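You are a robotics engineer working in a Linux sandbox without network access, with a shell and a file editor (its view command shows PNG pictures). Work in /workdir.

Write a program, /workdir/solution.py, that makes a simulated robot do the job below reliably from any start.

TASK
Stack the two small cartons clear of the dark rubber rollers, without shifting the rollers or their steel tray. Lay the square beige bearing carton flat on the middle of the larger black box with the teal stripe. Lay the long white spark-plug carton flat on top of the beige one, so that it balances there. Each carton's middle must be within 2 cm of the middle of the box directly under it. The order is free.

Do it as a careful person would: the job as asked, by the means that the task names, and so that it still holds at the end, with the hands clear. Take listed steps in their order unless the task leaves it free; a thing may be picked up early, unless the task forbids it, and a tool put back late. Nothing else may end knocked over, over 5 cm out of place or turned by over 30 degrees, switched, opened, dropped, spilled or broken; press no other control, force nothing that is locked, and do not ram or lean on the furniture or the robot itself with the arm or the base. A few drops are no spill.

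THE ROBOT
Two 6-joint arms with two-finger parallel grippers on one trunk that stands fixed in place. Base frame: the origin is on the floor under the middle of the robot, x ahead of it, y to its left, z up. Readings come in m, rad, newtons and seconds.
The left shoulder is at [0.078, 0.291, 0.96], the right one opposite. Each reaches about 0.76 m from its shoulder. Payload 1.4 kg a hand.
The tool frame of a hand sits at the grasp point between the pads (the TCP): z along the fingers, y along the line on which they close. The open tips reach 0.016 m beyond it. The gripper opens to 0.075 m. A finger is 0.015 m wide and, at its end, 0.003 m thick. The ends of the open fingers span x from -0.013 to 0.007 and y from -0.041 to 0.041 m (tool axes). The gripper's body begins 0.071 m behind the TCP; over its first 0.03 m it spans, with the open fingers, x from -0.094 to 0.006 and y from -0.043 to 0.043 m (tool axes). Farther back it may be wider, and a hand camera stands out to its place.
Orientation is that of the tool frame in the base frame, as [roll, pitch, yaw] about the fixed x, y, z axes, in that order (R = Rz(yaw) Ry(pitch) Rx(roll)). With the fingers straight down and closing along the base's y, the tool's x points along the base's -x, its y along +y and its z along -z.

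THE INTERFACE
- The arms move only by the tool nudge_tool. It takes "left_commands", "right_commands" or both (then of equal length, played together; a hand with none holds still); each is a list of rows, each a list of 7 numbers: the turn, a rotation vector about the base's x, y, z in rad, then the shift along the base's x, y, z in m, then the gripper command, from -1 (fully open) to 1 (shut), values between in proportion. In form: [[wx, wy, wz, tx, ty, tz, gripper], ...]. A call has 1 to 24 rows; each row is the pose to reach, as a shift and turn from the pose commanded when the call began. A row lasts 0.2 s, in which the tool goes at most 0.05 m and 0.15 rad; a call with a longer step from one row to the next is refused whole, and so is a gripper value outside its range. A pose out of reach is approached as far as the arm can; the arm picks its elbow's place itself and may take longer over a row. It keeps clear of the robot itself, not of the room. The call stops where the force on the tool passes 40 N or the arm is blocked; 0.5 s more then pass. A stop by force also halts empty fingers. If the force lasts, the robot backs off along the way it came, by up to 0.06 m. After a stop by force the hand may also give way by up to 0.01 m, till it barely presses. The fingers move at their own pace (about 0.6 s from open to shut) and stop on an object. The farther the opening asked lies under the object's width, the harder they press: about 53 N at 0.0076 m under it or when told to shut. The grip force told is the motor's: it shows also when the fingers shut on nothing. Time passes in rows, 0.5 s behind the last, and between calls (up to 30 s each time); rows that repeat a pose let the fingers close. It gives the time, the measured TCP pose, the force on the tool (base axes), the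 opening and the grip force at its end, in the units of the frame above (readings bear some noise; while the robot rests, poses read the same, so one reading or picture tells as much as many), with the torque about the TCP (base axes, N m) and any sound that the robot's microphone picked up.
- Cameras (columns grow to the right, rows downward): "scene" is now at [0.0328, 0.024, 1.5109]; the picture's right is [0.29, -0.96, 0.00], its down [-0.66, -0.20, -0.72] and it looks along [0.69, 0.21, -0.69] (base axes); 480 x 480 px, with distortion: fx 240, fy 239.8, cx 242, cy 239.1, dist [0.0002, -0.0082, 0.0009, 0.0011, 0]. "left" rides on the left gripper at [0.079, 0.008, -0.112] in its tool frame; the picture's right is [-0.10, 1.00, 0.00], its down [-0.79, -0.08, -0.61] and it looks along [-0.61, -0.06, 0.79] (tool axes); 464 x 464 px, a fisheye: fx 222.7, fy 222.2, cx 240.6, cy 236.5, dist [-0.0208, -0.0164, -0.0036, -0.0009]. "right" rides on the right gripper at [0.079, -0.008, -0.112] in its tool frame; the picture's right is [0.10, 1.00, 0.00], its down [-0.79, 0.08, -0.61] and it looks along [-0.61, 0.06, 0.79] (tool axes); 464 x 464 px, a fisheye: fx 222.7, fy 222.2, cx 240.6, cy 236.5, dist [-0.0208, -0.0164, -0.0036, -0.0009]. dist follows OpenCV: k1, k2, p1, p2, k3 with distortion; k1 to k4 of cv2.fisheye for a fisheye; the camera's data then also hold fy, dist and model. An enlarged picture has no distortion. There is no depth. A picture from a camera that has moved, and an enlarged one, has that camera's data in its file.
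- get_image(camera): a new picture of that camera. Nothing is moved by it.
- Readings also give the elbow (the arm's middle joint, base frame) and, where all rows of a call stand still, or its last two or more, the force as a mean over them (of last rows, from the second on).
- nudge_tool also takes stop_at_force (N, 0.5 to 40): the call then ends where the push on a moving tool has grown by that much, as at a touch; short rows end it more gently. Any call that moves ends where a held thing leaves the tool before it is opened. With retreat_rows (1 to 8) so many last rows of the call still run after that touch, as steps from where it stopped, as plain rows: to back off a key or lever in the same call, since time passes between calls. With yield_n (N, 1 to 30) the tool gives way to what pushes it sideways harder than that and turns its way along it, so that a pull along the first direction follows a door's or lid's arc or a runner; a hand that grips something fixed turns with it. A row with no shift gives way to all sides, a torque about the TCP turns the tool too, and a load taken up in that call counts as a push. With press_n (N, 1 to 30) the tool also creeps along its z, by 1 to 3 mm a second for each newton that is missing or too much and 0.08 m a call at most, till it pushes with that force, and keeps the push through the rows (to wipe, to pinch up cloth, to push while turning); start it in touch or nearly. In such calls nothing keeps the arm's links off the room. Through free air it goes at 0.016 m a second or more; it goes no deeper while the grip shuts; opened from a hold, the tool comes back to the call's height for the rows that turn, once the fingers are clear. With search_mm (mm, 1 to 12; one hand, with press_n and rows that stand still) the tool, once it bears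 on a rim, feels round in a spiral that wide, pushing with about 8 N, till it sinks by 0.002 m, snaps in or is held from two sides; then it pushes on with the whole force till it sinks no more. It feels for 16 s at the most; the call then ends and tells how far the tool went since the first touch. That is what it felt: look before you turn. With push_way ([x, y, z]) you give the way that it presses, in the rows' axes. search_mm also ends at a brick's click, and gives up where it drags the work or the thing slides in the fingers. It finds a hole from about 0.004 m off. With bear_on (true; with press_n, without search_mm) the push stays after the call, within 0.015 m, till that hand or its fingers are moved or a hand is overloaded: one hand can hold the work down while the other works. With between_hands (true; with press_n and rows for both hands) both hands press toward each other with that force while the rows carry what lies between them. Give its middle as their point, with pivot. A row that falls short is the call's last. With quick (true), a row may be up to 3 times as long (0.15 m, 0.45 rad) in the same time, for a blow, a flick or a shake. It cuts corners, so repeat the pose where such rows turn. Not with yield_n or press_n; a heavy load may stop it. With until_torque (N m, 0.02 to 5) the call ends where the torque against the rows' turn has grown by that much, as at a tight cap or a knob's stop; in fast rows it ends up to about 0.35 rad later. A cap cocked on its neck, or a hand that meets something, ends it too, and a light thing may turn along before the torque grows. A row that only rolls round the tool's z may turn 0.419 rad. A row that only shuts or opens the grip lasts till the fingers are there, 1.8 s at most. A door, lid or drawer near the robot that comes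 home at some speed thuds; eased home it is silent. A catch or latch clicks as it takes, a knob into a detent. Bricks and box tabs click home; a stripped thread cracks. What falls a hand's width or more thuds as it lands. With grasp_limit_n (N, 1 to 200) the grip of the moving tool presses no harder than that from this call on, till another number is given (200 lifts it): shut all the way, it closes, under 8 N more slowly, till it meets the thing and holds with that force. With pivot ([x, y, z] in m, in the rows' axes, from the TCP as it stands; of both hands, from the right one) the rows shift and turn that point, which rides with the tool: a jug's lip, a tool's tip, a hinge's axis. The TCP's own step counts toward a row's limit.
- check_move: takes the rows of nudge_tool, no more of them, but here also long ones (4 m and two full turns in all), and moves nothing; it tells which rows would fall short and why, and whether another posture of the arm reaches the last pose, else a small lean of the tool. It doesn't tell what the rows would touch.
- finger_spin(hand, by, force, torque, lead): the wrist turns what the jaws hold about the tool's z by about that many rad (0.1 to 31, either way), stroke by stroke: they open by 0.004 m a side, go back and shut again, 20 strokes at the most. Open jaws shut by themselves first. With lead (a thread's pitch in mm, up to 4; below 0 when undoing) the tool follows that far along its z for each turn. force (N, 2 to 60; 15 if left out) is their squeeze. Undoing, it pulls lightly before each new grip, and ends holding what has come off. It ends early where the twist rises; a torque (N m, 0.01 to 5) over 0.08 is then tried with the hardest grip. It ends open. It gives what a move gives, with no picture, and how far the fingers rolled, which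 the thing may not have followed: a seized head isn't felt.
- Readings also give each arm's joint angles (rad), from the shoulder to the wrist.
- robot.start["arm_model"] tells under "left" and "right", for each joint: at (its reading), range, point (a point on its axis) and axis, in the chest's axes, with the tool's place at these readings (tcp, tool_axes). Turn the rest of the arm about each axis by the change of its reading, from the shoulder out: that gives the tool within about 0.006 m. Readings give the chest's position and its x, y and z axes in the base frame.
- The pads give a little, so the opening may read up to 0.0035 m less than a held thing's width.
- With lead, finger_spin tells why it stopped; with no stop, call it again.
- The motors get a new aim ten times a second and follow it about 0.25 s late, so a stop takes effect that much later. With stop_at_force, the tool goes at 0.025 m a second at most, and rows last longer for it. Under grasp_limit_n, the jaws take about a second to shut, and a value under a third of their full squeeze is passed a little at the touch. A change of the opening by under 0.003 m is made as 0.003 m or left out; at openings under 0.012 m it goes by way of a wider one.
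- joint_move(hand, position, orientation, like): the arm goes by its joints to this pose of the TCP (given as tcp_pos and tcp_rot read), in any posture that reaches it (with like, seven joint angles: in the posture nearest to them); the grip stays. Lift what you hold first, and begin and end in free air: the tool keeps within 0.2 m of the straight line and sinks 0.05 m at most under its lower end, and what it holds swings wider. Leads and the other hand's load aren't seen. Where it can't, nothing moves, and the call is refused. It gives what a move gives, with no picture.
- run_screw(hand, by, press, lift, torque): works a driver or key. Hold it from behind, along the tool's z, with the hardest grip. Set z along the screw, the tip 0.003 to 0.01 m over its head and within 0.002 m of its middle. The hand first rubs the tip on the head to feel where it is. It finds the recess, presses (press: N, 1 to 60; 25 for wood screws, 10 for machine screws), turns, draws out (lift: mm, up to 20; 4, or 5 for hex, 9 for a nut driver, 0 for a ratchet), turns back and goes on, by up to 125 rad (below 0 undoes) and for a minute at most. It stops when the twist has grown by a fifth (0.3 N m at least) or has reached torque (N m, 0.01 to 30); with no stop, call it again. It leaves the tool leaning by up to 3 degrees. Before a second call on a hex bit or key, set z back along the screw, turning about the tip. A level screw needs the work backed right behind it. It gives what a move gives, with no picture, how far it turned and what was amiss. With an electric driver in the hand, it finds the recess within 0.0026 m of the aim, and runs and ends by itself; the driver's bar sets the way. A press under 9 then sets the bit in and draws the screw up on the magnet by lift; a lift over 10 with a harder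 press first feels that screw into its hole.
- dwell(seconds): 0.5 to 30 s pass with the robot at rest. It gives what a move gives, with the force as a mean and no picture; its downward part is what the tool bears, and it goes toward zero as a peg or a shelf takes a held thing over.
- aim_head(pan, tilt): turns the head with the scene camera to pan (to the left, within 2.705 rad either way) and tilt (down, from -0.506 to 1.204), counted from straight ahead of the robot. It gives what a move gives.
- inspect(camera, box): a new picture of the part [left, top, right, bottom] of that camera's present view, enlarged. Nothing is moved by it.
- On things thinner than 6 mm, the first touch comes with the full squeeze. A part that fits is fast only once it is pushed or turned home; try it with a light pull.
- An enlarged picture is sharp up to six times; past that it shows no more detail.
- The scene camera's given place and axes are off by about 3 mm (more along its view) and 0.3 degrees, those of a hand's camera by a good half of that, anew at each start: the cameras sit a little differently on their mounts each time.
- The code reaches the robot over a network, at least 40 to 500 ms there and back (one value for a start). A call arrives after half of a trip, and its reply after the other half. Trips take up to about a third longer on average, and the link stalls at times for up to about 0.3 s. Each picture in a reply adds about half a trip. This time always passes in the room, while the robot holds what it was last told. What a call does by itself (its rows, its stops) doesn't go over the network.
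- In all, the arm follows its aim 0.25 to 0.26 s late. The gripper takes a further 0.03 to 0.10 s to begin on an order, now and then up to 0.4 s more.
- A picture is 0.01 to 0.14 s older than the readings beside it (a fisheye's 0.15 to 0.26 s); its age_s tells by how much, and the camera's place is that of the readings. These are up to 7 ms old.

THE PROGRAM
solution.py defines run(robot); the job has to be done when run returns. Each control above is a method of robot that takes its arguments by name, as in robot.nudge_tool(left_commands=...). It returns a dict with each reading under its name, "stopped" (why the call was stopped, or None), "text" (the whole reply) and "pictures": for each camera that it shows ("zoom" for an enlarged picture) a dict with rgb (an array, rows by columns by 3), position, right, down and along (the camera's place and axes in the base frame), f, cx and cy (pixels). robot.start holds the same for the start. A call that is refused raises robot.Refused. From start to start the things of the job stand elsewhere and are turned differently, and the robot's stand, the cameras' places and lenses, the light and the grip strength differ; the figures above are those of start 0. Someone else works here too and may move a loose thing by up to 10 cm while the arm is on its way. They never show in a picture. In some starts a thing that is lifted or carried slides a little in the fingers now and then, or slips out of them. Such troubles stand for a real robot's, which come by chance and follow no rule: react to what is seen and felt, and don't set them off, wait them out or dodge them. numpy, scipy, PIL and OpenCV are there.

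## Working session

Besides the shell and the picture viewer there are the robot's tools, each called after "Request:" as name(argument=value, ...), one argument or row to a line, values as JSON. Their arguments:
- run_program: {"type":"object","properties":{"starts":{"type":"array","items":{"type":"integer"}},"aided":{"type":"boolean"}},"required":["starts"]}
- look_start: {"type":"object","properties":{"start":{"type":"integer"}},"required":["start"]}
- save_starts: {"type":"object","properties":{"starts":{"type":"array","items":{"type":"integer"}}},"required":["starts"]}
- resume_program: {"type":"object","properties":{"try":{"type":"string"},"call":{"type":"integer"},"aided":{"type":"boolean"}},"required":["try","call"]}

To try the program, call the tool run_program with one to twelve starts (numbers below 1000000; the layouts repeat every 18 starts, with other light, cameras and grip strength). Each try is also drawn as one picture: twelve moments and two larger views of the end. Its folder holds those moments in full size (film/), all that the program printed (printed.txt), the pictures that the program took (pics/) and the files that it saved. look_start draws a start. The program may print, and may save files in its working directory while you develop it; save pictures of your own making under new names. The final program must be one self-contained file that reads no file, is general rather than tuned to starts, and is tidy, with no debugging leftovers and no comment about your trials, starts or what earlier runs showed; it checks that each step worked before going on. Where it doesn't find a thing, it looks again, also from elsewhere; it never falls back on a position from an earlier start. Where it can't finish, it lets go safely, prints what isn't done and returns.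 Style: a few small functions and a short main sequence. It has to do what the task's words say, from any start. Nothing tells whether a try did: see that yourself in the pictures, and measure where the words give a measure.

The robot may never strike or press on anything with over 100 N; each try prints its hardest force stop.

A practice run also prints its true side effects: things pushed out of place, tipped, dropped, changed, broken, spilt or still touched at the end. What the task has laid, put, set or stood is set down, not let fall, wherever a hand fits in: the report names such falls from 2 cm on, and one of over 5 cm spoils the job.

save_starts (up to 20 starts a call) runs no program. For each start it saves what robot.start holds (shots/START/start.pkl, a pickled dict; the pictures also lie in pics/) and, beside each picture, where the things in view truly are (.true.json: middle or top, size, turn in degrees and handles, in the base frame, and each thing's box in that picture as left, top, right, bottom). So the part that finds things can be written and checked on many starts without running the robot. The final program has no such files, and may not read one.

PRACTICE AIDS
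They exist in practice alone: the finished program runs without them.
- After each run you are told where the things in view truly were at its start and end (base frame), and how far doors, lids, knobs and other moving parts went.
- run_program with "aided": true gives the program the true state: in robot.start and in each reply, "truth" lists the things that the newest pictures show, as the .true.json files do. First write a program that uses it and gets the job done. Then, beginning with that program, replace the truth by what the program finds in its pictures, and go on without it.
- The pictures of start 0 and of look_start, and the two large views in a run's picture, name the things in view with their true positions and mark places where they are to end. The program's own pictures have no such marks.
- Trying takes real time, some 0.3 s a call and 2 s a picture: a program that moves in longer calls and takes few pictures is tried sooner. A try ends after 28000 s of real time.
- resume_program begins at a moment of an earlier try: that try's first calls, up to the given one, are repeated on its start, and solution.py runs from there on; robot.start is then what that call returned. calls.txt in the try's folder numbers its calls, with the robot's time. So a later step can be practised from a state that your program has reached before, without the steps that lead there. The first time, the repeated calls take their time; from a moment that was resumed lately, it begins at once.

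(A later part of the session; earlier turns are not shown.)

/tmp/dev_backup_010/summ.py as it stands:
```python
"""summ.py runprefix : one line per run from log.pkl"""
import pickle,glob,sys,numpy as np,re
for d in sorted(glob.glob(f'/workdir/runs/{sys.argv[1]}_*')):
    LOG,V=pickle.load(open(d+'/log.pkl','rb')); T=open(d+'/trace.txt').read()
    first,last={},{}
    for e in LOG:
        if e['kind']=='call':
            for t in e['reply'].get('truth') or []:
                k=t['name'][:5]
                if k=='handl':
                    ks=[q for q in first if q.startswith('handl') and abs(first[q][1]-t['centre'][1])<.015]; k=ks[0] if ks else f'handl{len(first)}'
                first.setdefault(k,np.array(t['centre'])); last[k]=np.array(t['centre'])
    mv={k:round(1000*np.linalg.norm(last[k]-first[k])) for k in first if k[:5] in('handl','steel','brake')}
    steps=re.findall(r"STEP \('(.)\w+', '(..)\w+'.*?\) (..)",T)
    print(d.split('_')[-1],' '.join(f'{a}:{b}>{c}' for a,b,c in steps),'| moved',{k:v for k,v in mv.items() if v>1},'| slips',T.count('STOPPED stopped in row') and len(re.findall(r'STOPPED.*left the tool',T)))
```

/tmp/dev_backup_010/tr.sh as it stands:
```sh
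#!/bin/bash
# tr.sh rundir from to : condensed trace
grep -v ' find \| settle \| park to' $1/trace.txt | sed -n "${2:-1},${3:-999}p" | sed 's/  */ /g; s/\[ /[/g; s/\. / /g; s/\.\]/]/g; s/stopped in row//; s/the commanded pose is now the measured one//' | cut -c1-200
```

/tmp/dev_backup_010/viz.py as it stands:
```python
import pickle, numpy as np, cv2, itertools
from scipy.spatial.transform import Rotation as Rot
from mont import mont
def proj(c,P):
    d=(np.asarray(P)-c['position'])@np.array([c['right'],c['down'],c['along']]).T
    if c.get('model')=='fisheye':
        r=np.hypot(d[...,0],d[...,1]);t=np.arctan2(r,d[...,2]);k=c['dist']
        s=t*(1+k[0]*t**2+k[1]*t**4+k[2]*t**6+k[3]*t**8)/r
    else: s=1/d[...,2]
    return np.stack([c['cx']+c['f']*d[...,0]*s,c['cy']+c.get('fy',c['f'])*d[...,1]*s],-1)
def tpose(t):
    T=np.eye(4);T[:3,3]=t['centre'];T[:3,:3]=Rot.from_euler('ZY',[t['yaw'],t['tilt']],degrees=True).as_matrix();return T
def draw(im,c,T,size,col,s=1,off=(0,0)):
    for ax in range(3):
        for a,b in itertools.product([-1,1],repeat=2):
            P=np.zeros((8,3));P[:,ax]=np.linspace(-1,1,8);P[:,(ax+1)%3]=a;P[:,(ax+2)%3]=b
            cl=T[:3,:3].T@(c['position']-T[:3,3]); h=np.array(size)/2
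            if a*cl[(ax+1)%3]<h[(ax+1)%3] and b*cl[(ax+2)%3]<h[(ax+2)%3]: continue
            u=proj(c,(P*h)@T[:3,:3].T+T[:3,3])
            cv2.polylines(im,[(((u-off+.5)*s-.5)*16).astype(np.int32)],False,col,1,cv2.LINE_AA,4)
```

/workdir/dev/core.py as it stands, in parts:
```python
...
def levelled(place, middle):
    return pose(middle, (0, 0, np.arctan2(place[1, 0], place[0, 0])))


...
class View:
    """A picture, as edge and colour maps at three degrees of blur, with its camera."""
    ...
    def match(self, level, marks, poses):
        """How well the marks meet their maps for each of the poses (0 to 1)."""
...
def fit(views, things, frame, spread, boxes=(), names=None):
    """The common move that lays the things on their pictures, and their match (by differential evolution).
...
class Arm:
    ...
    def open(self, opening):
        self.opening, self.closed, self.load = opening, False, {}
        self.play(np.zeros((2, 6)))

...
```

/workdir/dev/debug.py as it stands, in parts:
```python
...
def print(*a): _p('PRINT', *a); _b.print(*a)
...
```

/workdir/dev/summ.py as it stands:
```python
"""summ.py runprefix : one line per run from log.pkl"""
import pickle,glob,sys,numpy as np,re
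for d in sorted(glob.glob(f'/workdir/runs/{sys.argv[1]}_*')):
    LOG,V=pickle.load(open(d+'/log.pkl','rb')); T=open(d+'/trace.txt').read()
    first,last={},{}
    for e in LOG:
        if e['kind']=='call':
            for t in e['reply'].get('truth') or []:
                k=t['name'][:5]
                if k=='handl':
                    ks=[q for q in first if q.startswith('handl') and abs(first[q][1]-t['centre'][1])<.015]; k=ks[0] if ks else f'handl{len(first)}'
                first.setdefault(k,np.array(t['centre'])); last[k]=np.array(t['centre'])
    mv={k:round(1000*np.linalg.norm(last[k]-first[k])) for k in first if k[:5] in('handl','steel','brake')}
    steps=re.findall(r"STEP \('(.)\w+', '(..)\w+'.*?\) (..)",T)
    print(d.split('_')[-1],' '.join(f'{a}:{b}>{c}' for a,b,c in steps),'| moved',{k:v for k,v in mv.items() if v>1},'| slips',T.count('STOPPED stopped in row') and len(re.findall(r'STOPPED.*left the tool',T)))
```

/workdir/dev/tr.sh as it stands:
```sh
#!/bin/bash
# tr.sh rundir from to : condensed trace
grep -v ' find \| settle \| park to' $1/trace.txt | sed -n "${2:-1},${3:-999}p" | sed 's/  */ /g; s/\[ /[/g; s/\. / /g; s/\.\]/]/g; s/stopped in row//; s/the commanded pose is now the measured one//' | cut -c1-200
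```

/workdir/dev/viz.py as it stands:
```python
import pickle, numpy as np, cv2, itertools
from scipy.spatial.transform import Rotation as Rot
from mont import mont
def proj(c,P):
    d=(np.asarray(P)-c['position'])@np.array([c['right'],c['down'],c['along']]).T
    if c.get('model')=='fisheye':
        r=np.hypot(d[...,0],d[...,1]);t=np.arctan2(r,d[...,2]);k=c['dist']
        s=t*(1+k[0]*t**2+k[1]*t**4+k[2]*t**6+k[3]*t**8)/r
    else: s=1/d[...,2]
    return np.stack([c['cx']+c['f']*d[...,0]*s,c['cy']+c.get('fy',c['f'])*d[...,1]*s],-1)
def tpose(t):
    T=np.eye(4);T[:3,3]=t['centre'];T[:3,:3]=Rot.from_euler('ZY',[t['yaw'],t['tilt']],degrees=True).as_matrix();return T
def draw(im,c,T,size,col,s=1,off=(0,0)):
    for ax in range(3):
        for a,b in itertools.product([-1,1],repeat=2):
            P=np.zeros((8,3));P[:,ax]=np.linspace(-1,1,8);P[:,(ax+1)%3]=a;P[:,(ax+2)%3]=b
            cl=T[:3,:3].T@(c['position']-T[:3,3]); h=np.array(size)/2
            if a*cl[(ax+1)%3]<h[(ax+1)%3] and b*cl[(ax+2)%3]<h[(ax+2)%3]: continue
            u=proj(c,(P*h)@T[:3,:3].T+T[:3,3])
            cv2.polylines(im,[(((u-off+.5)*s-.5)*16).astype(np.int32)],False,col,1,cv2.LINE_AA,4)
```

Request:
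run_program(
  starts=[15,600006,16,1,4,11],
  aided=true,
)

```text
start 15: the program ran to its end; ended at 379 s after 260 calls; force stops 0; side effects: none; picture: runs/018_start15/film.png
truly, at the start (base frame, m): bearing box middle [0.643, -0.072, 0.842], turned 0.0 degrees; brake shoe box middle [0.557, 0.135, 0.82], turned 51.0 degrees; spark plug box middle [0.537, -0.09, 0.85], turned 0.0 degrees; blast air valve middle [0.338, 0.38, 0.935], turned to -0.0 degrees (shut 0.0, open 90.0); handlebar grip middle [0.57, -0.127, 0.819], turned 0.0 degrees; handlebar grip middle [0.57, -0.09, 0.819], turned 0.0 degrees; handlebar grip middle [0.57, -0.053, 0.819], turned 0.0 degrees; steel parts tray middle [0.57, -0.09, 0.812], turned 0.0 degrees; filter press door middle [0.724, 0.037, 0.934], turned to 0.0 degrees (shut 0.0, open 110.0)
truly, at the end (base frame, m): bearing box middle [0.557, 0.135, 0.85], turned 40.0 degrees; brake shoe box middle [0.557, 0.135, 0.82], turned 51.0 degrees; spark plug box middle [0.558, 0.134, 0.874], turned 39.0 degrees; handlebar grip middle [0.57, -0.127, 0.819], turned 0.0 degrees
truly, parts that move: blast air valve turns from 0 (shut) to 90 (open) degrees: -0 at the start, -0 to -0 on the way, -0 at the end; filter press door turns from 0 (shut) to 110 (open) degrees: 0 at the start, 0 to 0 on the way, 0 at the end; filter press key slides from 0 (shut) to 4 (open) mm: -0 at the start, -0 to -0 on the way, -0 at the end; filter press ram slides from 0 (shut) to 155 (open) mm: 0 at the start, 0 to 0 on the way, 0 at the end; waste oil bucket handle turns from 93 (shut) to -93 (open) degrees: 93 at the start, 93 to 93 on the way, 93 at the end
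Looking again: the black box is not where it was.
Looking again: the white carton is not where it was.
Both cartons are stacked on the black box.

start 600006: the program ran to its end; ended at 883 s after 414 calls; force stops 0; side effects: none; picture: runs/018_start600006/film.png
truly, at the start (base frame, m): bearing box middle [0.643, 0.028, 0.842], turned 0.0 degrees; brake shoe box middle [0.557, 0.194, 0.82], turned -2.0 degrees; spark plug box middle [0.537, 0.01, 0.85], turned 0.0 degrees; blast air valve middle [0.338, 0.48, 0.935], turned to -0.0 degrees (shut 0.0, open 90.0); handlebar grip middle [0.57, 0.047, 0.819], turned 0.0 degrees; handlebar grip middle [0.57, -0.027, 0.819], turned 0.0 degrees; handlebar grip middle [0.57, 0.01, 0.819], turned 0.0 degrees; steel parts tray middle [0.57, 0.01, 0.812], turned 0.0 degrees; filter press door middle [0.724, 0.137, 0.934], turned to 0.0 degrees (shut 0.0, open 110.0); filter press key middle [0.726, 0.14, 1.13], slid to -0.0 (shut 0.0, open 0.004)
truly, at the end (base frame, m): bearing box middle [0.698, 0.042, 0.81], turned -2.0 degrees; brake shoe box middle [0.557, 0.194, 0.82], turned -2.0 degrees; spark plug box middle [0.539, 0.014, 0.85], turned 1.0 degrees; blast air valve middle [0.338, 0.48, 0.935], turned to -0.0 degrees (shut 0.0, open 90.0)
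truly, parts that move: blast air valve turns from 0 (shut) to 90 (open) degrees: -0 at the start, -0 to -0 on the way, -0 at the end; filter press door turns from 0 (shut) to 110 (open) degrees: 0 at the start, 0 to 0 on the way, -0 at the end; filter press key slides from 0 (shut) to 4 (open) mm: -0 at the start, -0 to -0 on the way, -0 at the end; filter press ram slides from 0 (shut) to 155 (open) mm: 0 at the start, 0 to 0 on the way, 0 at the end; waste oil bucket handle turns from 93 (shut) to -93 (open) degrees: 93 at the start, 93 to 93 on the way, 93 at the end
Looking again: the left arm was stopped in row 4 (left hand): the arm was blocked (hand on something outside); the commanded pose is now the measured one.
Looking again: no hand can get at the beige carton.
Looking again: no hand can get at the beige carton.
Looking again: no hand can get at the beige carton.
Looking again: no hand can get at the beige carton.
Looking again: no hand can get at the beige carton.
Looking again: no hand can get at the beige carton.
Looking again: no hand can get at the beige carton.
Looking again: no hand can get at the beige carton.
Looking again: no hand can get at the beige carton.
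Looking again: no hand can get at the beige carton.
Looking again: no hand can get at the beige carton.
Not done: the beige carton does not lie on the middle of the black box.
Not done: the white carton does not lie on the middle of the beige box.

start 16: the program ran to its end; ended at 345 s after 219 calls; force stops 0; side effects: none; picture: runs/018_start16/film.png
truly, at the start (base frame, m): bearing box middle [0.693, -0.072, 0.842], turned 0.0 degrees; brake shoe box middle [0.624, 0.137, 0.82], turned -56.0 degrees; spark plug box middle [0.587, -0.09, 0.85], turned 0.0 degrees; blast air valve middle [0.388, 0.38, 0.935], turned to -0.0 degrees (shut 0.0, open 90.0); handlebar grip middle [0.62, -0.127, 0.819], turned 0.0 degrees; handlebar grip middle [0.62, -0.09, 0.819], turned 0.0 degrees; steel parts tray middle [0.62, -0.09, 0.812], turned 0.0 degrees; handlebar grip middle [0.62, -0.053, 0.819], turned 0.0 degrees
truly, at the end (base frame, m): bearing box middle [0.62, 0.135, 0.85], turned 20.0 degrees; brake shoe box middle [0.624, 0.137, 0.82], turned -56.0 degrees; spark plug box middle [0.617, 0.134, 0.874], turned 41.0 degrees; blast air valve middle [0.388, 0.38, 0.935], turned to -0.0 degrees (shut 0.0, open 90.0)
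truly, parts that move: blast air valve turns from 0 (shut) to 90 (open) degrees: -0 at the start, -0 to -0 on the way, -0 at the end; filter press door turns from 0 (shut) to 110 (open) degrees: 0 at the start, 0 to 0 on the way, 0 at the end; filter press key slides from 0 (shut) to 4 (open) mm: -0 at the start, -0 to -0 on the way, -0 at the end; filter press ram slides from 0 (shut) to 155 (open) mm: 0 at the start, 0 to 0 on the way, 0 at the end; waste oil bucket handle turns from 93 (shut) to -93 (open) degrees: 93 at the start, 93 to 93 on the way, 93 at the end
Looking again: the beige carton is not where it was.
Looking again: the white carton is not where it was.
Both cartons are stacked on the black box.

start 1: the program ran to its end; ended at 555 s after 288 calls; force stops 0; side effects: none; picture: runs/018_start1/film.png
truly, at the start (base frame, m): bearing box middle [0.643, 0.028, 0.842], turned 0.0 degrees; brake shoe box middle [0.616, 0.183, 0.82], turned -116.0 degrees; spark plug box middle [0.537, 0.01, 0.85], turned 0.0 degrees; blast air valve middle [0.338, 0.48, 0.935], turned to -0.0 degrees (shut 0.0, open 90.0); handlebar grip middle [0.57, -0.027, 0.819], turned 0.0 degrees; handlebar grip middle [0.57, 0.01, 0.819], turned 0.0 degrees; steel parts tray middle [0.57, 0.01, 0.812], turned 0.0 degrees; handlebar grip middle [0.57, 0.047, 0.819], turned 0.0 degrees
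truly, at the end (base frame, m): bearing box middle [0.616, 0.185, 0.85], turned -10.0 degrees; brake shoe box middle [0.616, 0.183, 0.82], turned -116.0 degrees; spark plug box middle [0.617, 0.188, 0.874], turned -8.0 degrees; blast air valve middle [0.338, 0.48, 0.935], turned to -0.0 degrees (shut 0.0, open 90.0)
truly, parts that move: blast air valve turns from 0 (shut) to 90 (open) degrees: -0 at the start, -0 to -0 on the way, -0 at the end; filter press door turns from 0 (shut) to 110 (open) degrees: 0 at the start, 0 to 0 on the way, 0 at the end; filter press key slides from 0 (shut) to 4 (open) mm: -0 at the start, -0 to -0 on the way, -0 at the end; filter press ram slides from 0 (shut) to 155 (open) mm: 0 at the start, 0 to 0 on the way, 0 at the end; waste oil bucket handle turns from 93 (shut) to -93 (open) degrees: 93 at the start, 93 to 93 on the way, 93 at the end
Looking again: the beige carton is not where it was.
Looking again: the beige box is not where it was.
Looking again: the white carton is not where it was.
Both cartons are stacked on the black box.

start 4: the program ran to its end; ended at 322 s after 194 calls; force stops 0; side effects: none; picture: runs/018_start4/film.png
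truly, at the start (base frame, m): bearing box middle [0.643, -0.022, 0.842], turned 0.0 degrees; brake shoe box middle [0.583, 0.169, 0.82], turned 71.0 degrees; spark plug box middle [0.537, -0.04, 0.85], turned 0.0 degrees; blast air valve middle [0.338, 0.43, 0.935], turned to -0.0 degrees (shut 0.0, open 90.0); handlebar grip middle [0.57, -0.077, 0.819], turned 0.0 degrees; handlebar grip middle [0.57, -0.04, 0.819], turned 0.0 degrees; steel parts tray middle [0.57, -0.04, 0.812], turned 0.0 degrees; handlebar grip middle [0.57, -0.003, 0.819], turned 0.0 degrees; filter press door middle [0.724, 0.087, 0.934], turned to 0.0 degrees (shut 0.0, open 110.0)
truly, at the end (base frame, m): bearing box middle [0.586, 0.17, 0.85], turned 0.0 degrees; brake shoe box middle [0.583, 0.169, 0.82], turned 71.0 degrees; spark plug box middle [0.586, 0.172, 0.874], turned -10.0 degrees
truly, parts that move: blast air valve turns from 0 (shut) to 90 (open) degrees: -0 at the start, -0 to -0 on the way, -0 at the end; filter press door turns from 0 (shut) to 110 (open) degrees: 0 at the start, 0 to 0 on the way, 0 at the end; filter press key slides from 0 (shut) to 4 (open) mm: -0 at the start, -0 to -0 on the way, -0 at the end; filter press ram slides from 0 (shut) to 155 (open) mm: 0 at the start, 0 to 0 on the way, 0 at the end; waste oil bucket handle turns from 93 (shut) to -93 (open) degrees: 93 at the start, 93 to 93 on the way, 93 at the end
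Looking again: the left hand has met something.
Looking again: the white carton is not where it was.
Both cartons are stacked on the black box.

start 11: the program ran to its end; ended at 315 s after 190 calls; force stops 0; side effects: none; picture: runs/018_start11/film.png
truly, at the start (base frame, m): bearing box middle [0.643, -0.072, 0.842], turned 0.0 degrees; brake shoe box middle [0.546, 0.092, 0.82], turned 138.0 degrees; spark plug box middle [0.537, -0.09, 0.85], turned 0.0 degrees; blast air valve middle [0.338, 0.38, 0.935], turned to -0.0 degrees (shut 0.0, open 90.0); handlebar grip middle [0.57, -0.127, 0.819], turned 0.0 degrees; handlebar grip middle [0.57, -0.09, 0.819], turned 0.0 degrees; steel parts tray middle [0.57, -0.09, 0.812], turned 0.0 degrees; handlebar grip middle [0.57, -0.053, 0.819], turned 0.0 degrees; filter press door middle [0.724, 0.037, 0.934], turned to 0.0 degrees (shut 0.0, open 110.0); filter press key middle [0.726, 0.04, 1.13], slid to -0.0 (shut 0.0, open 0.004)
truly, at the end (base frame, m): bearing box middle [0.547, 0.092, 0.85], turned 36.0 degrees; brake shoe box middle [0.546, 0.092, 0.82], turned 138.0 degrees; spark plug box middle [0.544, 0.089, 0.874], turned 40.0 degrees; handlebar grip middle [0.57, -0.127, 0.819], turned 0.0 degrees
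truly, parts that move: blast air valve turns from 0 (shut) to 90 (open) degrees: -0 at the start, -0 to -0 on the way, -0 at the end; filter press door turns from 0 (shut) to 110 (open) degrees: 0 at the start, 0 to 0 on the way, 0 at the end; filter press key slides from 0 (shut) to 4 (open) mm: -0 at the start, -0 to -0 on the way, -0 at the end; filter press ram slides from 0 (shut) to 155 (open) mm: 0 at the start, 0 to 0 on the way, 0 at the end; waste oil bucket handle turns from 93 (shut) to -93 (open) degrees: 93 at the start, 93 to 93 on the way, 93 at the end
Looking again: the beige carton is not where it was.
Looking again: the white carton is not where it was.
Both cartons are stacked on the black box.
```

```bash
cd /workdir/dev && grep -H 'INJECTED\|MOVES' ../runs/018_*/trace.txt | sed 's/..\/runs\///; s/\/trace.txt//; s/np.str_//g'; python3 summ.py 018; ./tr.sh ../runs/018_start600006 1 40 | cut -c1-170; ./tr.sh ../runs/018_start4 1 30| cut -c1-170
```

```text
018_start1:MOVES {'beige': ('late'), 'white': ('before')}
018_start1:  INJECTED MOVE ['beige'] [-48.7  61.2   0. ]
018_start1:  INJECTED MOVE ['black', 'beige'] [-70.3  23.8   0. ]
018_start11:MOVES {'beige': ('late'), 'white': ('self')}
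018_start11:  INJECTED MOVE ['beige'] [  1.6 -74.4   0. ]
018_start11:  INJECTED MOVE ['white'] [58.4 18.6  0. ]
018_start15:MOVES {'beige': ('before'), 'white': ('self')}
018_start15:  INJECTED MOVE ['black'] [ 12.5 -27.1   0. ]
018_start15:  INJECTED MOVE ['white'] [-16.2 -28.5   0. ]
018_start16:MOVES {'beige': ('self'), 'white': ('self')}
018_start16:  INJECTED MOVE ['beige'] [ 35.3 -61.5   0. ]
018_start16:  INJECTED MOVE ['white'] [ 57.4 -51.3   0. ]
018_start4:MOVES {'beige': ('late'), 'white': ('self')}
018_start4:  INJECTED MOVE ['beige'] [ 33.3 -13.5   0. ]
018_start4:  INJECTED MOVE ['white'] [36.3 17.3  0. ]
018_start600006:MOVES {'beige': ('late'), 'white': ('self')}
018_start600006:  INJECTED MOVE ['beige'] [ 21.7 -14.3   0. ]
start1 l:be>bl l:be>bl l:wh>be l:wh>be l:wh>be | moved {} | slips 0
start11 r:be>bl r:be>bl r:wh>be r:wh>be | moved {} | slips 0
start15 r:be>bl r:be>bl r:wh>be r:wh>be | moved {} | slips 0
start16 r:wh>ta r:be>bl r:be>bl r:wh>be r:wh>be | moved {} | slips 0
start4 l:be>bl l:be>bl l:wh>be l:wh>be | moved {} | slips 0
start600006 l:be>bl | moved {'handl4': 4, 'handl5': 4, 'steel': 5, 'handl7': 4} | slips 0
MOVES {'beige': np.str_('late'), 'white': np.str_('self')}
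 truth beari [643 28 842] 0/20 brake [557 194 820] -2/0 spark [537 10 850] 0/0
 stack False beige 0.00 white 0.42 loose 0.86
WORLD black [545.5 194.6 820 ] tray [560.4 11 812.5] beige [633 29.2 839.9] [-180 -20 -0] white [525.1 11.6 850 ] [180 0 0]
STEP ('left', 'beige', array([545.5, 194.6, 840 ])) black cost 1.6 open 75 rel [174 0 0] left err [0 0 0] [0 0 0] right err [0 0 0] [0 0 0]
 13s #6 l pick to [330 130 1000] hd -14 tl 29 x1 off [-5.7 4.4 -3.4] 0.9 lag -3 w 74.9 F [-2.5 3.2 -1.9]
 16s #7 l pick to [579.5 42.1 960 ] hd -6 tl 43 x1 off [0.3 -3.4 4.1] 1.2 lag 1 w 74.9 F [-5.9 3.7 -2.7]
 truth beari [643 28 842] 0/20 brake [557 194 820] -2/0 spark [537 10 850] 0/0
 v2 locate all 0.56 d [-15 -5.8 7.1] [-1.4 -2.2 0.8]
 v2 sight beige 0.64 d [2.6 -1.8 -1.6] [-0.3 -0.1 -2 ]
 INJECTED MOVE ['beige'] [21.7 -14.3 0 ]
 21s #10 l approach to [626.4 20.9 926.5] hd -8 tl 49 x1 off [1.9 0 3.2] 0.7 lag 4 w 74.9 F [-1.2 1 0.7]
 22s #11 l approach to [631.4 19.6 911.8] hd -8 tl 49 x1 off [-0.8 1.8 -0.2] 0.5 lag 4 w 74.9 F [-7.6 3.8 1.1]
 23s #12 l approach to [634.5 18.8 902.7] hd -8 tl 49 x1 off [-0.9 0 -3.7] 0.7 lag -0 w 74.9 F [-7.6 4.6 -0.9]
 truth beari [643 28 842] 0/20 brake [557 194 820] -2/0 spark [537 10 850] 0/0
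 v3 sight beige 0.58 d [-1.3 4.8 -13.5] [-0.1 0.3 1 ]
 26s #15 l approach to [639.4 17.5 888.2] hd -8 tl 49 x1 off [1.2 -1.3 3.9] 0.2 lag 4 w 74.9 F [3 -3 1.6]
 28s #16 l approach to [642.9 16.6 878 ] hd -8 tl 49 x1 off [0.4 -1.6 6.1] 0.8 lag 10 w 74.9 F [0.2 -1.2 1.4]
 29s #17 l approach to [644.3 16.3 874 ] hd -8 tl 49 x1 off [-0.1 0.1 1.2] 0.2 lag 11 w 74.9 F [-9.7 4.2 1 ]
 30s #18 l approach to [645 16.1 871.9] hd -8 tl 49 x1 off [-0.6 0.2 3.2] 0.3 lag 15 w 74.9 F [-5.4 1.2 2.6]
 31s #19 l approach to [645 16.1 871.9] hd -8 tl 49 x1 off [-0.1 0.7 2 ] 0.9 lag 17 w 74.9 F [-11.4 5.4 2.3]
 32s #20 l approach to [645 16.1 871.9] hd -8 tl 49 x1 off [0 0.5 2.1] 0.9 lag 19 w 74.9 F [-7.1 1.1 3.8]
 33s #21 l approach to [645 16.1 871.9] hd -8 tl 49 x1 off [1 0.2 1.7] 0.9 lag 21 w 74.9 F [-1.5 -2.2 5.8]
 truth beari [645 28 841] 1/20 brake [557 194 820] -2/0 spark [537 10 850] 0/0
 v4 sight beige 0.60 d [-2.3 11.1 10.3] [-0.2 0.4 0.7]
 36s #24 l approach to [645 16.1 871.9] hd -8 tl 49 x1 off [-2 -1.3 -23.1] 2.5 lag -3 w 74.9 F [1.4 -1.1 0.6]
 truth beari [646 27 841] -1/20 brake [557 194 820] -2/0 spark [537 10 850] 0/0
 v5 sight beige 0.79 d [15.3 -4.2 5.1] [0 -0.6 -0.4]
 39s #27 l approach to [645 16.1 871.9] hd -8 tl 49 x1 off [-25.1 6.2 -21.6] 7.5 lag -28 w 74.9 F [-3.8 -0.9 0 ]
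 41s #28 l approach to [645 16.1 871.9] hd -8 tl 49 x1 off [-20.3 4.8 -22.3] 6.9 lag -53 w 74.9 F [-2.9 -3.3 1 ]
 STOPPED  4 (left hand): the arm was blocked (hand on something outside); 
 43s #29 l approach to [645 16.1 871.9] hd -8 tl 49 x1 off [-29.5 7.6 -32.5] 9.9 lag 0 w 74.9 F [10.7 -6.8 -0.1]
PRINT Looking again: the left arm was  4 (left hand): the arm was blocked (hand on something outside); .
 truth beari [698 42 810] -2/0 brake [557 194 820] -2/0 spark [539 14 850] 1/0
 stack False beige 0.00 white 0.42 loose 0.85
 59s #36 l hand_views to [330 130 1000] hd -14 tl 29 x1 off [-6 2.6 -0.4] 1.3 lag -1 w 74.9 F [-1.2 2.8 -0.8]
 61s #37 l hand_views to [520.7 98.6 960 ] hd -14 tl 28 x1 off [3.4 -3.2 4.2] 1.2 lag 4 w 74.9 F [-6.9 2.2 -2.9]
 truth beari [698 42 810] -2/0 brake [557 194 820] -2/0 spark [539 14 850] 1/0
 v8 locate all 0.50 d [6.6 -10.2 -8.2] [-0.2 0.8 0.4]
 72s #43 r hand_views to [330 -170 1000] hd 14 tl 29 x1 off [-4.9 -1.3 -2.4] 1.0 lag -2 w 74.9 F [-2.2 -2.2 -2.9]
MOVES {'beige': np.str_('late'), 'white': np.str_('self')}
 truth beari [643 -22 842] 0/20 brake [583 169 820] 71/0 spark [537 -40 850] 0/0
 stack False beige 0.00 white 0.33 loose 0.87
WORLD black [581.5 172.7 820 ] tray [570.7 -34.4 812.5] beige [644.7 -18.2 840.2] [-179 -21 -0] white [536.7 -37 850 ] [-180 0 0]
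STEP ('left', 'beige', array([581.5, 172.7, 840 ])) black cost 2.6 open 75 rel [169 0 0] left err [0 0 0] [0 0 0] right err [0 0 0] [0 0 0]
 12s #6 l pick to [330 130 1000] hd -14 tl 29 x1 off [-5 3.1 -2.5] 1.1 lag -2 w 75.1 F [-2.2 2.4 -1.2]
 15s #7 l pick to [589 3.3 960 ] hd -10 tl 48 x1 off [0.6 -5.8 7.2] 1.1 lag 5 w 75.1 F [2.3 -2.1 1.7]
 truth beari [643 -22 842] 0/20 brake [583 169 820] 71/0 spark [537 -40 850] 0/0
 v2 locate all 0.54 d [-2.9 -0.6 8.9] [0.3 1.1 4.4]
 v2 sight beige 0.65 d [-1.1 -1.3 1.5] [-0.4 -0.1 -2.4]
 INJECTED MOVE ['beige'] [33.3 -13.5 0 ]
 19s #10 l approach to [638.3 -24.3 934.8] hd -8 tl 51 x1 off [-14.6 8.3 0.6] 1.3 lag 5 w 75.1 F [3.3 -2.6 1.1]
 20s #11 l approach to [644.3 -25.8 917.3] hd -8 tl 51 x1 off [-17.9 8.5 25.1] 1.4 lag 30 w 75.1 F [1.2 -0.7 0.8]
PRINT Looking again: the left hand has met something.
 truth beari [643 -22 842] 0/20 brake [583 169 820] 71/0 spark [537 -40 850] 0/0
 stack False beige 0.00 white 0.32 loose 0.87
 34s #18 l hand_views to [330 130 1000] hd -14 tl 29 x1 off [-5.5 2.1 -0.9] 1.1 lag -1 w 75.1 F [-2.6 2 -0.8]
 36s #19 l hand_views to [508.3 54 960 ] hd -14 tl 28 x1 off [1.3 -3.5 2.7] 0.7 lag 2 w 75.1 F [-6.5 3.2 -2.6]
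 truth beari [643 -22 842] 0/20 brake [583 169 820] 71/0 spark [537 -40 850] 0/0
 v5 locate all 0.52 d [-3.1 -0.3 -3.1] [0.4 0.4 0.1]
 47s #25 r hand_views to [330 -170 1000] hd 14 tl 29 x1 off [-4.9 -1.6 -1.7] 0.8 lag -2 w 75.1 F [1.1 0.7 2.1]
 49s #26 r hand_views to [528.3 -76.6 960 ] hd 14 tl 28 x1 off [-0.3 1.4 4.6] 0.9 lag 3 w 75.1 F [-6.5 -3.7 -2.5]
 truth beari [643 -22 842] 0/20 brake [583 169 820] 71/0 spark [537 -40 850] 0/0
 v6 locate all 0.46 d [0.3 -10.5 9 ] [-2.9 2.7 3 ]
 TUMBLED v[4, 5, 6] beige 0.63 [642.7 -18.3 842 ] [179.8 -20.9 0.2]
 64s #32 l hand_views to [330 130 1000] hd -14 tl 29 x1 off [-5.4 2.4 -1.2] 1.2 lag -1 w 75.1 F [-2.5 1.9 -0.9]
 67s #33 l hand_views to [461 7.2 960 ] hd -14 tl 28 x1 off [3.1 -0.2 5.1] 1.0 lag 4 w 75.1 F [2.8 -2.7 2 ]
 truth beari [643 -22 842] 0/20 brake [583 169 820] 71/0 spark [537 -40 850] 0/0
 v7 locate all 0.55 d [0.3 -1.5 -0.2] [-0 0 0.3]
 77s #39 r hand_views to [330 -170 1000] hd 14 tl 29 x1 off [-6.6 -2.8 -1 ] 1.0 lag -1 w 75.1 F [-0.5 -2 -0.3]
```

```bash
cd /workdir/dev && cat > t_sight.py <<'EOF'
import glob,sys,re,numpy as np
from collections import defaultdict
np.set_printoptions(precision=2,suppress=True,linewidth=200)
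G=defaultdict(list)
for d in sorted(sum([glob.glob(f'/workdir/runs/{p}_*') for p in sys.argv[1:]],[])):
    stage=''; 
    for l in open(d+'/trace.txt'):
        m=re.match(r'\s+\d+s #(\d+) (.) (\w+) to',l)
        if m: stage=m[3]
        m=re.match(r'\s+v(\d+) (sight|locate|check_hold) (\w+) ([\d.]+) d \[(.*?)\] \[(.*?)\]',l)
        if m: G[m[2],m[3],{'carry':'carry','lay':'lay'}.get(stage,stage)].append((float(m[4]),np.linalg.norm(np.array(m[5].split(),float)),np.linalg.norm(np.array(m[6].split(),float)),d.split('/')[-1]+':'+m[1]))
for k in sorted(G):
    x=np.array([g[:3] for g in G[k]])
    print(k,len(x),'match',np.percentile(x[:,0],[0,5,25,50]),'shift',np.percentile(x[:,1],[50,90,95,100]).round(1),'turn',np.percentile(x[:,2],[50,95,100]).round(1))
    if k[0]=='sight': print('     ',[(g[0],round(g[1]),g[3]) for g in G[k] if g[1]>5.5 or g[0]<.5])
EOF
python3 t_sight.py 014 018
```

```text
('check_hold', 'beige', 'carry') 70 match [0.5  0.55 0.61 0.66] shift [ 0.9  4.2  7.2 10.3] turn [0.7 4.7 7.9]
('check_hold', 'beige', 'lay') 12 match [0.53 0.54 0.63 0.66] shift [0.6 0.9 1.  1.1] turn [0.4 1.  1.3]
('check_hold', 'white', 'carry') 82 match [0.33 0.43 0.57 0.6 ] shift [1.1 3.7 4.9 9.1] turn [ 0.7  2.6 13.8]
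('check_hold', 'white', 'lay') 14 match [0.41 0.45 0.57 0.64] shift [0.6 2.9 4.4 5.8] turn [0.3 5.2 6.7]
('locate', 'all', 'carry') 152 match [0.28 0.33 0.46 0.49] shift [ 2.3  4.9  5.3 10.1] turn [0.5 1.2 2.5]
('locate', 'all', 'hand_views') 90 match [0.44 0.45 0.48 0.51] shift [ 2.3  7.7 12.5 26.8] turn [0.5 2.6 6.9]
('locate', 'all', 'lay') 26 match [0.38 0.39 0.46 0.49] shift [1.7 3.  3.4 3.7] turn [0.3 0.6 0.7]
('locate', 'all', 'pick') 36 match [0.39 0.43 0.52 0.55] shift [ 7.4 12.6 15.8 17.6] turn [1.7 4.8 5.1]
('sight', 'beige', 'approach') 33 match [0.13 0.4  0.65 0.67] shift [ 2.7  9.5 14.8 16.7] turn [0.7 1.8 2.8]
      [(0.64, 6, '014_start8:4'), (0.67, 6, '014_start8:5'), (0.66, 8, '014_start8:6'), (0.66, 6, '014_start9:4'), (0.13, 6, '018_start1:3'), (0.14, 9, '018_start11:3'), (0.65, 10, '018_start4:11'), (0.58, 14, '018_start600006:3'), (0.6, 15, '018_start600006:4'), (0.79, 17, '018_start600006:5')]
('sight', 'beige', 'carry') 12 match [0.13 0.33 0.54 0.57] shift [1.  2.1 4.8 8. ] turn [0.7 1.4 2. ]
      [(0.13, 8, '018_start1:29')]
('sight', 'beige', 'lay') 11 match [0.52 0.52 0.55 0.57] shift [0.8 1.2 1.6 2. ] turn [0.5 1.7 2. ]
      []
('sight', 'beige', 'pick') 17 match [0.17 0.52 0.64 0.65] shift [2.3 4.4 6.1 9.8] turn [0.9 2.1 2.4]
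      [(0.17, 10, '018_start16:12')]
('sight', 'black', 'carry') 12 match [0.29 0.42 0.55 0.58] shift [ 1.   3.3  7.5 12.5] turn [0.6 1.4 1.4]
      [(0.29, 12, '018_start15:10')]
('sight', 'black', 'lay') 11 match [0.48 0.5  0.53 0.53] shift [0.8 1.5 1.6 1.8] turn [0.5 1.4 1.4]
      [(0.48, 0, '014_start9:11')]
('sight', 'white', 'approach') 35 match [0.11 0.4  0.56 0.62] shift [1.9 3.6 4.1 6.4] turn [0.4 1.  1.1]
      [(0.11, 2, '018_start1:44'), (0.47, 2, '018_start1:50'), (0.43, 4, '018_start1:51'), (0.41, 5, '018_start11:24'), (0.46, 6, '018_start4:23'), (0.39, 4, '018_start4:24')]
('sight', 'white', 'pick') 19 match [0.06 0.26 0.71 0.78] shift [ 1.6 12.7 25.9 26.4] turn [0.9 1.8 2.2]
      [(0.47, 26, '018_start11:23'), (0.28, 9, '018_start15:42'), (0.06, 5, '018_start16:32'), (0.59, 26, '018_start4:22')]
```

```bash
cd /workdir/dev && cat > t_confirm.py <<'EOF'
"""approach views: shift by sight alone, and what is left after a locate of the whole scene"""
import pickle,glob,sys
from core import *
np.set_printoptions(precision=1,suppress=True,linewidth=200)
for d in sorted(sum([glob.glob(f'/workdir/runs/{p}_*') for p in sys.argv[1:]],[])):
    LOG,V=pickle.load(open(d+'/log.pkl','rb'))
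    for e in LOG:
        if e['kind']=='fit' and e['who']=='sight' and abs(e['spread'][0]-.003)<1e-6:
            name=list(e['things'])[0]; c=e['things'][name][:3,3]
            s0=norm((e['move']@e['things'][name])[:3,3]-c)
            if s0<.0045 or len(e['every'])<6: continue
            v=View(V[e['view']]); v.eye,v.axes=e['eye'],e['axes']; out=[]
            for r in (.004,.01):
                mv,mt=fit([v],e['every'],np.eye(4),r*np.array([1,1,1,6,6,6]),e['boxes'])
                th={n:mv@p for n,p in e['every'].items()}; fr=e['frame'].copy(); fr[:3,3]=th[name][:3,3]
                m2,t2=fit([v],th,fr,e['spread'],e['boxes'],[name])
                out.append(f"| all {mt:.2f} shift {norm(th[name][:3,3]-c)*1000:.0f} then {t2:.2f} {norm((m2@th[name])[:3,3]-th[name][:3,3])*1000:.0f}")
            print(d.split('/')[-1],e['view'],name,f"{e['match']:.2f} {s0*1000:.0f}",*out)
EOF
python3 t_confirm.py 014 018; ./tr.sh ../runs/018_start4 | grep -B8 -A10 'v11 sight' | grep -v truth | cut -c1-150
```

```text
014_start8 4 beige 0.64 6 | all 0.48 shift 1 then 0.65 5 | all 0.48 shift 1 then 0.65 4
014_start8 5 beige 0.67 6 | all 0.51 shift 7 then 0.67 1 | all 0.51 shift 7 then 0.67 1
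014_start8 6 beige 0.66 8 | all 0.46 shift 3 then 0.66 8 | all 0.46 shift 4 then 0.66 8
014_start9 4 beige 0.66 6 | all 0.49 shift 2 then 0.67 5 | all 0.49 shift 2 then 0.67 5
014_start9 5 beige 0.66 5 | all 0.51 shift 4 then 0.68 2 | all 0.51 shift 4 then 0.65 2
018_start1 3 beige 0.13 6 | all 0.42 shift 1 then 0.14 6 | all 0.42 shift 1 then 0.14 6
018_start11 3 beige 0.14 9 | all 0.47 shift 2 then 0.10 5 | all 0.47 shift 2 then 0.10 5
018_start11 24 white 0.41 5 | all 0.48 shift 2 then 0.41 5 | all 0.48 shift 2 then 0.41 6
018_start4 11 beige 0.65 10 | all 0.45 shift 0 then 0.65 11 | all 0.44 shift 0 then 0.65 11
018_start4 23 white 0.46 6 | all 0.50 shift 2 then 0.45 5 | all 0.50 shift 2 then 0.45 1
018_start600006 3 beige 0.58 14 | all 0.42 shift 0 then 0.57 15 | all 0.42 shift 0 then 0.58 15
018_start600006 4 beige 0.60 15 | all 0.39 shift 14 then 0.59 10 | all 0.39 shift 14 then 0.58 10
018_start600006 5 beige 0.79 17 | all 0.38 shift 12 then 0.79 6 | all 0.38 shift 16 then 0.80 13
 103s #53 l approach to [613.5 -12.7 908.7] hd -6 tl 51 x1 off [0.8 -0.7 1.5] 0.3 lag 8 w 75.1 F [-0.7 0.2 1.6]
 104s #54 l approach to [614.2 -12.9 906.6] hd -6 tl 51 x1 off [-0.2 0 -0.6] 0.2 lag 8 w 75.1 F [0.4 -0.7 1.6]
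 v10 sight beige 0.70 d [-2.6 -0.7 2.1] [-0 0 0.2]
 107s #57 l approach to [621.2 -14.5 886.3] hd -6 tl 51 x1 off [-1.3 0.3 -3.8] 0.6 lag 4 w 75.1 F [-6.2 3 0.1]
 108s #58 l approach to [624.5 -15.3 876.7] hd -6 tl 51 x1 off [0.7 -1.3 5.1] 0.8 lag 9 w 75.1 F [-1.5 0 1.5]
 109s #59 l approach to [624.5 -15.3 876.7] hd -6 tl 51 x1 off [0.4 0.1 -2.3] 0.1 lag 7 w 75.1 F [-6.3 4.1 0.4]
 v11 sight beige 0.65 d [9.5 0.3 -1.2] [0 -0.7 0 ]
 113s #62 l approach to [621.2 -15.7 859.6] hd -6 tl 51 x1 off [-2.6 -0.1 -2.5] 0.9 lag 4 w 75.1 F [-7.9 4.8 -0.1]
 115s #63 l approach to [620.5 -15.9 851.7] hd -6 tl 50 x1 off [0.8 0.4 0.3] 0.2 lag 4 w 75.1 F [-7 3.5 0.6]
 shut 0.0563 9.3
 120s #65 l carry to [611.5 -12.8 912.3] hd -7 tl 51 x1 off [-3.6 5.4 -26.2] 3.0 lag -23 w 56.3 F [0.8 -0.2 -1.2]
 v12 check_hold beige 0.50 d [3 -2.4 1.2] [0.3 0 2.7]
 v12 locate all 0.45 d [3.1 -4.1 -6.7] [0.2 -0.1 -0.2]
 124s #68 l carry to [597.7 33.4 887.5] hd -5 tl 55 x1 off [-1 -4.5 6.9] 0.7 lag -15 w 56.3 F [5.5 -4 -1.1]
 v13 check_hold beige 0.53 d [8.2 1.1 2.5] [-0.8 -0 -0.1]
```

```bash
cd /workdir/dev && cat show.py; rm -f /tmp/m.png; python3 show.py ../runs/018_start4 10 11
```

```text
"""show.py rundir view_idx... : overlays of the last fit per name in those views -> /tmp/m.png"""
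import sys
from viz import *
import core
def render(d,ids,size=400,cols=4,crop=True):
    LOG,V=pickle.load(open(d+'/log.pkl','rb')); ims=[]
    for i in ids or range(len(V)):
        c=dict(V[i]); im=cv2.resize((255*(c['rgb']/255)**.75).astype(np.uint8),None,fx=2,fy=2); txt=[]
        for e in LOG:
            if e.get('view')==i and e['who']!='find':
                c.update(position=e['eye'],right=e['axes'][:,0],down=e['axes'][:,1],along=e['axes'][:,2])
                col=(0,255,255) if len(e['things'])>1 else (255,0,0)
                for n,P in e['things'].items(): draw(im,c,e['move']@P,core.SIZE[n],col,2)
                txt.append(f"{'all' if len(e['things'])>1 else n[:2]}{e['match']:.2f}")
        if crop and c.get('model')=='fisheye': im=im[:680,130:810].copy()
        cv2.putText(im,f'v{i} '+' '.join(txt),(5,im.shape[0]-10),0,im.shape[0]/900,(255,255,0),2); ims.append(im)
    return ims
if __name__=='__main__':
    ims=render(sys.argv[1],[int(a) for a in sys.argv[2:]])
    cols=min(4,len(ims)); mont(ims,'/tmp/m.png',cols,360 if len(ims)>3 else 480)
```

View /tmp/m.png

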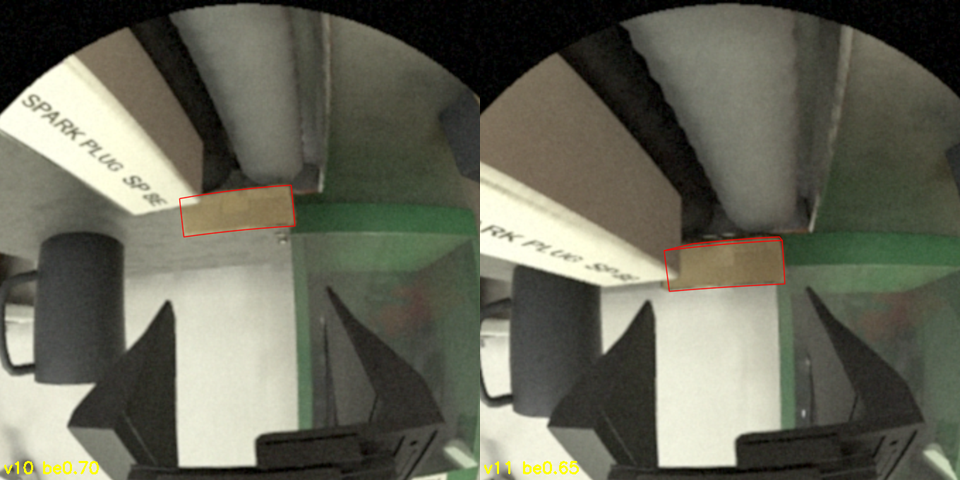

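```bash
cd /workdir/dev && cat > t_confirm.py <<'EOF'
"""re-fit logged single sightings with new spreads"""
import pickle,glob,sys
from multiprocessing import Pool
from core import *
np.set_printoptions(precision=1,suppress=True,linewidth=200)
def one(d):
    LOG,V=pickle.load(open(d+'/log.pkl','rb')); out=[]
    for e in LOG:
        if e['kind']=='fit' and e['who']=='sight':
            name=list(e['things'])[0]; c=e['things'][name][:3,3]; first=e['spread'][0]>.004
            s0=norm((e['move']@e['things'][name])[:3,3]-c)
            v=View(V[e['view']]); v.eye,v.axes=e['eye'],e['axes']
            R=e['frame'][:3,:3].T; P=np.eye(4); P[:3,:3]=R
            fr=inv(P)@levelled(P,(0,0,0)); fr[:3,3]=c
            sp=np.array((.012,.012,.005,.01,.01,.05) if first else (.0015,.003,.003,.006,.006,.03))
            m,t=fit([v],e['every'],fr,sp,e['boxes'],[name])
            out.append((first,name,round(e['match'],2),round(s0*1000),round(t,2),(inv(fr)@m@fr)[:3,3]*1000,d.split('/')[-1]+':'+str(e['view'])))
    return out
if __name__=='__main__':
    A=sum(Pool(4).map(one,sorted(sum([glob.glob(f'/workdir/runs/{p}_*') for p in sys.argv[1:]],[]))),[])
    for first in (True,False):
        for name in ('beige','white','black'):
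            E=[a for a in A if a[0]==first and a[1]==name]
            if E: print(first,name,len(E),'median match',np.median([a[4] for a in E]))
            for a in E:
                if a[3]>5 or norm(a[5])>5.5 or a[4]<.5: print('   ',*a[2:])
EOF
nproc; python3 t_confirm.py 014 018
```

```text
2
True beige 17 median match 0.66
    0.68 5 0.68 [ 4.2 -0.9  3.5] 018_start11:10
    0.17 10 0.67 [ 30.3 -61.6   2.1] 018_start16:12
True white 19 median match 0.79
    0.47 26 0.8 [58.6 18.  -0.2] 018_start11:23
    0.28 9 0.78 [-17.1 -26.8   2.1] 018_start15:42
    0.06 5 0.83 [ 20.7 -74.   -1.5] 018_start16:32
    0.59 26 0.81 [38.1 16.5  0.2] 018_start4:22
False beige 56 median match 0.64
    0.64 6 0.63 [-2.8 -1.   0.9] 014_start8:4
    0.67 6 0.65 [2.5 0.3 0.1] 014_start8:5
    0.66 8 0.64 [-2.7  2.1 -0.1] 014_start8:6
    0.66 6 0.65 [-2.4 -1.   0.3] 014_start9:4
    0.13 6 0.13 [-0.   6.5  0.1] 018_start1:3
    0.13 8 0.13 [-2.4 -3.4  7.7] 018_start1:29
    0.14 9 0.1 [-0.  -5.8  0.9] 018_start11:3
    0.65 10 0.62 [-3.1 -0.8  0.1] 018_start4:11
    0.58 14 0.58 [  0.4  -4.2 -14.2] 018_start600006:3
    0.6 15 0.65 [  1.5 -10.5   8.3] 018_start600006:4
    0.79 17 0.58 [-1.2  3.3  5.2] 018_start600006:5
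False white 35 median match 0.62
    0.11 2 0.11 [-0.3 -1.   1.7] 018_start1:44
    0.47 2 0.47 [-0.9 -1.5  0.7] 018_start1:50
    0.43 4 0.4 [-0.4  2.   0.2] 018_start1:51
    0.41 5 0.41 [-0.3  2.3  5.2] 018_start11:24
    0.46 6 0.45 [ 0.5 -1.9  4.7] 018_start4:23
    0.39 4 0.39 [0.5 0.8 2.8] 018_start4:24
False black 23 median match 0.57
    0.48 0 0.48 [0.1 0.2 0.2] 014_start9:11
    0.29 12 0.27 [-0.9 -2.1  9.5] 018_start15:10
```

```bash
cd /workdir/dev && rm -f /tmp/m.png; python3 show.py ../runs/018_start1 49 50 51;  ./tr.sh ../runs/018_start1 | grep -B12 -A9 'v51 sight' | cut -c1-150
```

```text
 truth beari [616 185 850] -10/0 brake [616 183 820] -116/0 spark [504 -195 814] -40/0
 v49 locate all 0.57 d [-5.6 -1.5 -0.8] [0.1 -0.1 -0.3]
 v49 sight white 0.71 d [-0.9 0.6 1.2] [0.3 0.6 -0.6]
 458s #230 l approach to [477.7 -173 917.1] hd -40 tl 50 x1 off [0.6 -0.7 7.6] 0.9 lag 12 w 56.3 F [-0.7 -0.5 2.6]
 460s #231 l approach to [482.6 -177.2 898.5] hd -40 tl 50 x1 off [-2 1.8 -5.5] 0.9 lag 7 w 56.3 F [-2.1 2.4 0 ]
 462s #232 l approach to [486.9 -180.8 882.6] hd -40 tl 50 x1 off [-0.5 0.1 -1.2] 0.3 lag 5 w 56.3 F [-2.2 2.7 0.6]
 truth beari [616 185 850] -10/0 brake [616 183 820] -116/0 spark [504 -195 814] -40/0
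 v50 sight white 0.47 d [2 0.3 0.5] [-0.1 -0.2 0.2]
 466s #235 l approach to [492.5 -185.6 861.6] hd -40 tl 50 x1 off [0.2 2.1 -2.8] 0.5 lag 3 w 56.3 F [-5.2 6.2 0.3]
 467s #236 l approach to [495.4 -188.1 850.5] hd -40 tl 50 x1 off [1.5 -1.7 2.6] 0.2 lag 5 w 56.3 F [-5.9 5.7 0.3]
 468s #237 l approach to [495.5 -188.2 850.2] hd -40 tl 50 x1 off [1.2 -2.2 1.2] 0.5 lag 6 w 56.3 F [0.8 -1.5 0.9]
 truth beari [616 185 850] -10/0 brake [616 183 820] -116/0 spark [504 -195 814] -40/0
 v51 sight white 0.43 d [-2.7 1.7 1.8] [-0 -0.3 0.5]
 474s #240 l approach to [503.9 -195.4 833.4] hd -40 tl 51 x1 off [-2.1 2.3 -2.8] 0.5 lag 3 w 56.3 F [-5 6 0.6]
 475s #241 l approach to [503 -194.6 825.2] hd -40 tl 50 x1 off [0.4 0.1 4.4] 0.5 lag 8 w 56.3 F [0.9 -1.3 0.5]
 477s #242 l approach to [504.3 -195.8 825.2] hd -40 tl 51 x1 off [1.8 -1.8 -3.1] 0.1 lag 5 w 56.3 F [-5.1 6.4 0.5]
 shut 0.0274 13.9
 483s #244 l carry to [501.4 -194 867.4] hd -40 tl 51 x1 off [-2.6 4 -20.4] 2.3 lag -16 w 27.4 F [1.3 -3.7 -2.1]
 truth beari [616 185 850] -10/0 brake [616 183 820] -116/0 spark [494 -187 838] -41/2
 v52 check_hold white 0.43 d [-4.8 -1.2 3.1] [1.1 -0 0.2]
 v52 locate all 0.48 d [-0.5 -0.8 1.6] [-0.4 -0.3 -0.3]
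 487s #247 l carry to [514.5 -146.4 855.1] hd -36 tl 51 x1 off [-2.5 -2.2 -0.6] 0.8 lag -16 w 27.4 F [4.9 -5.2 -0.9]
```

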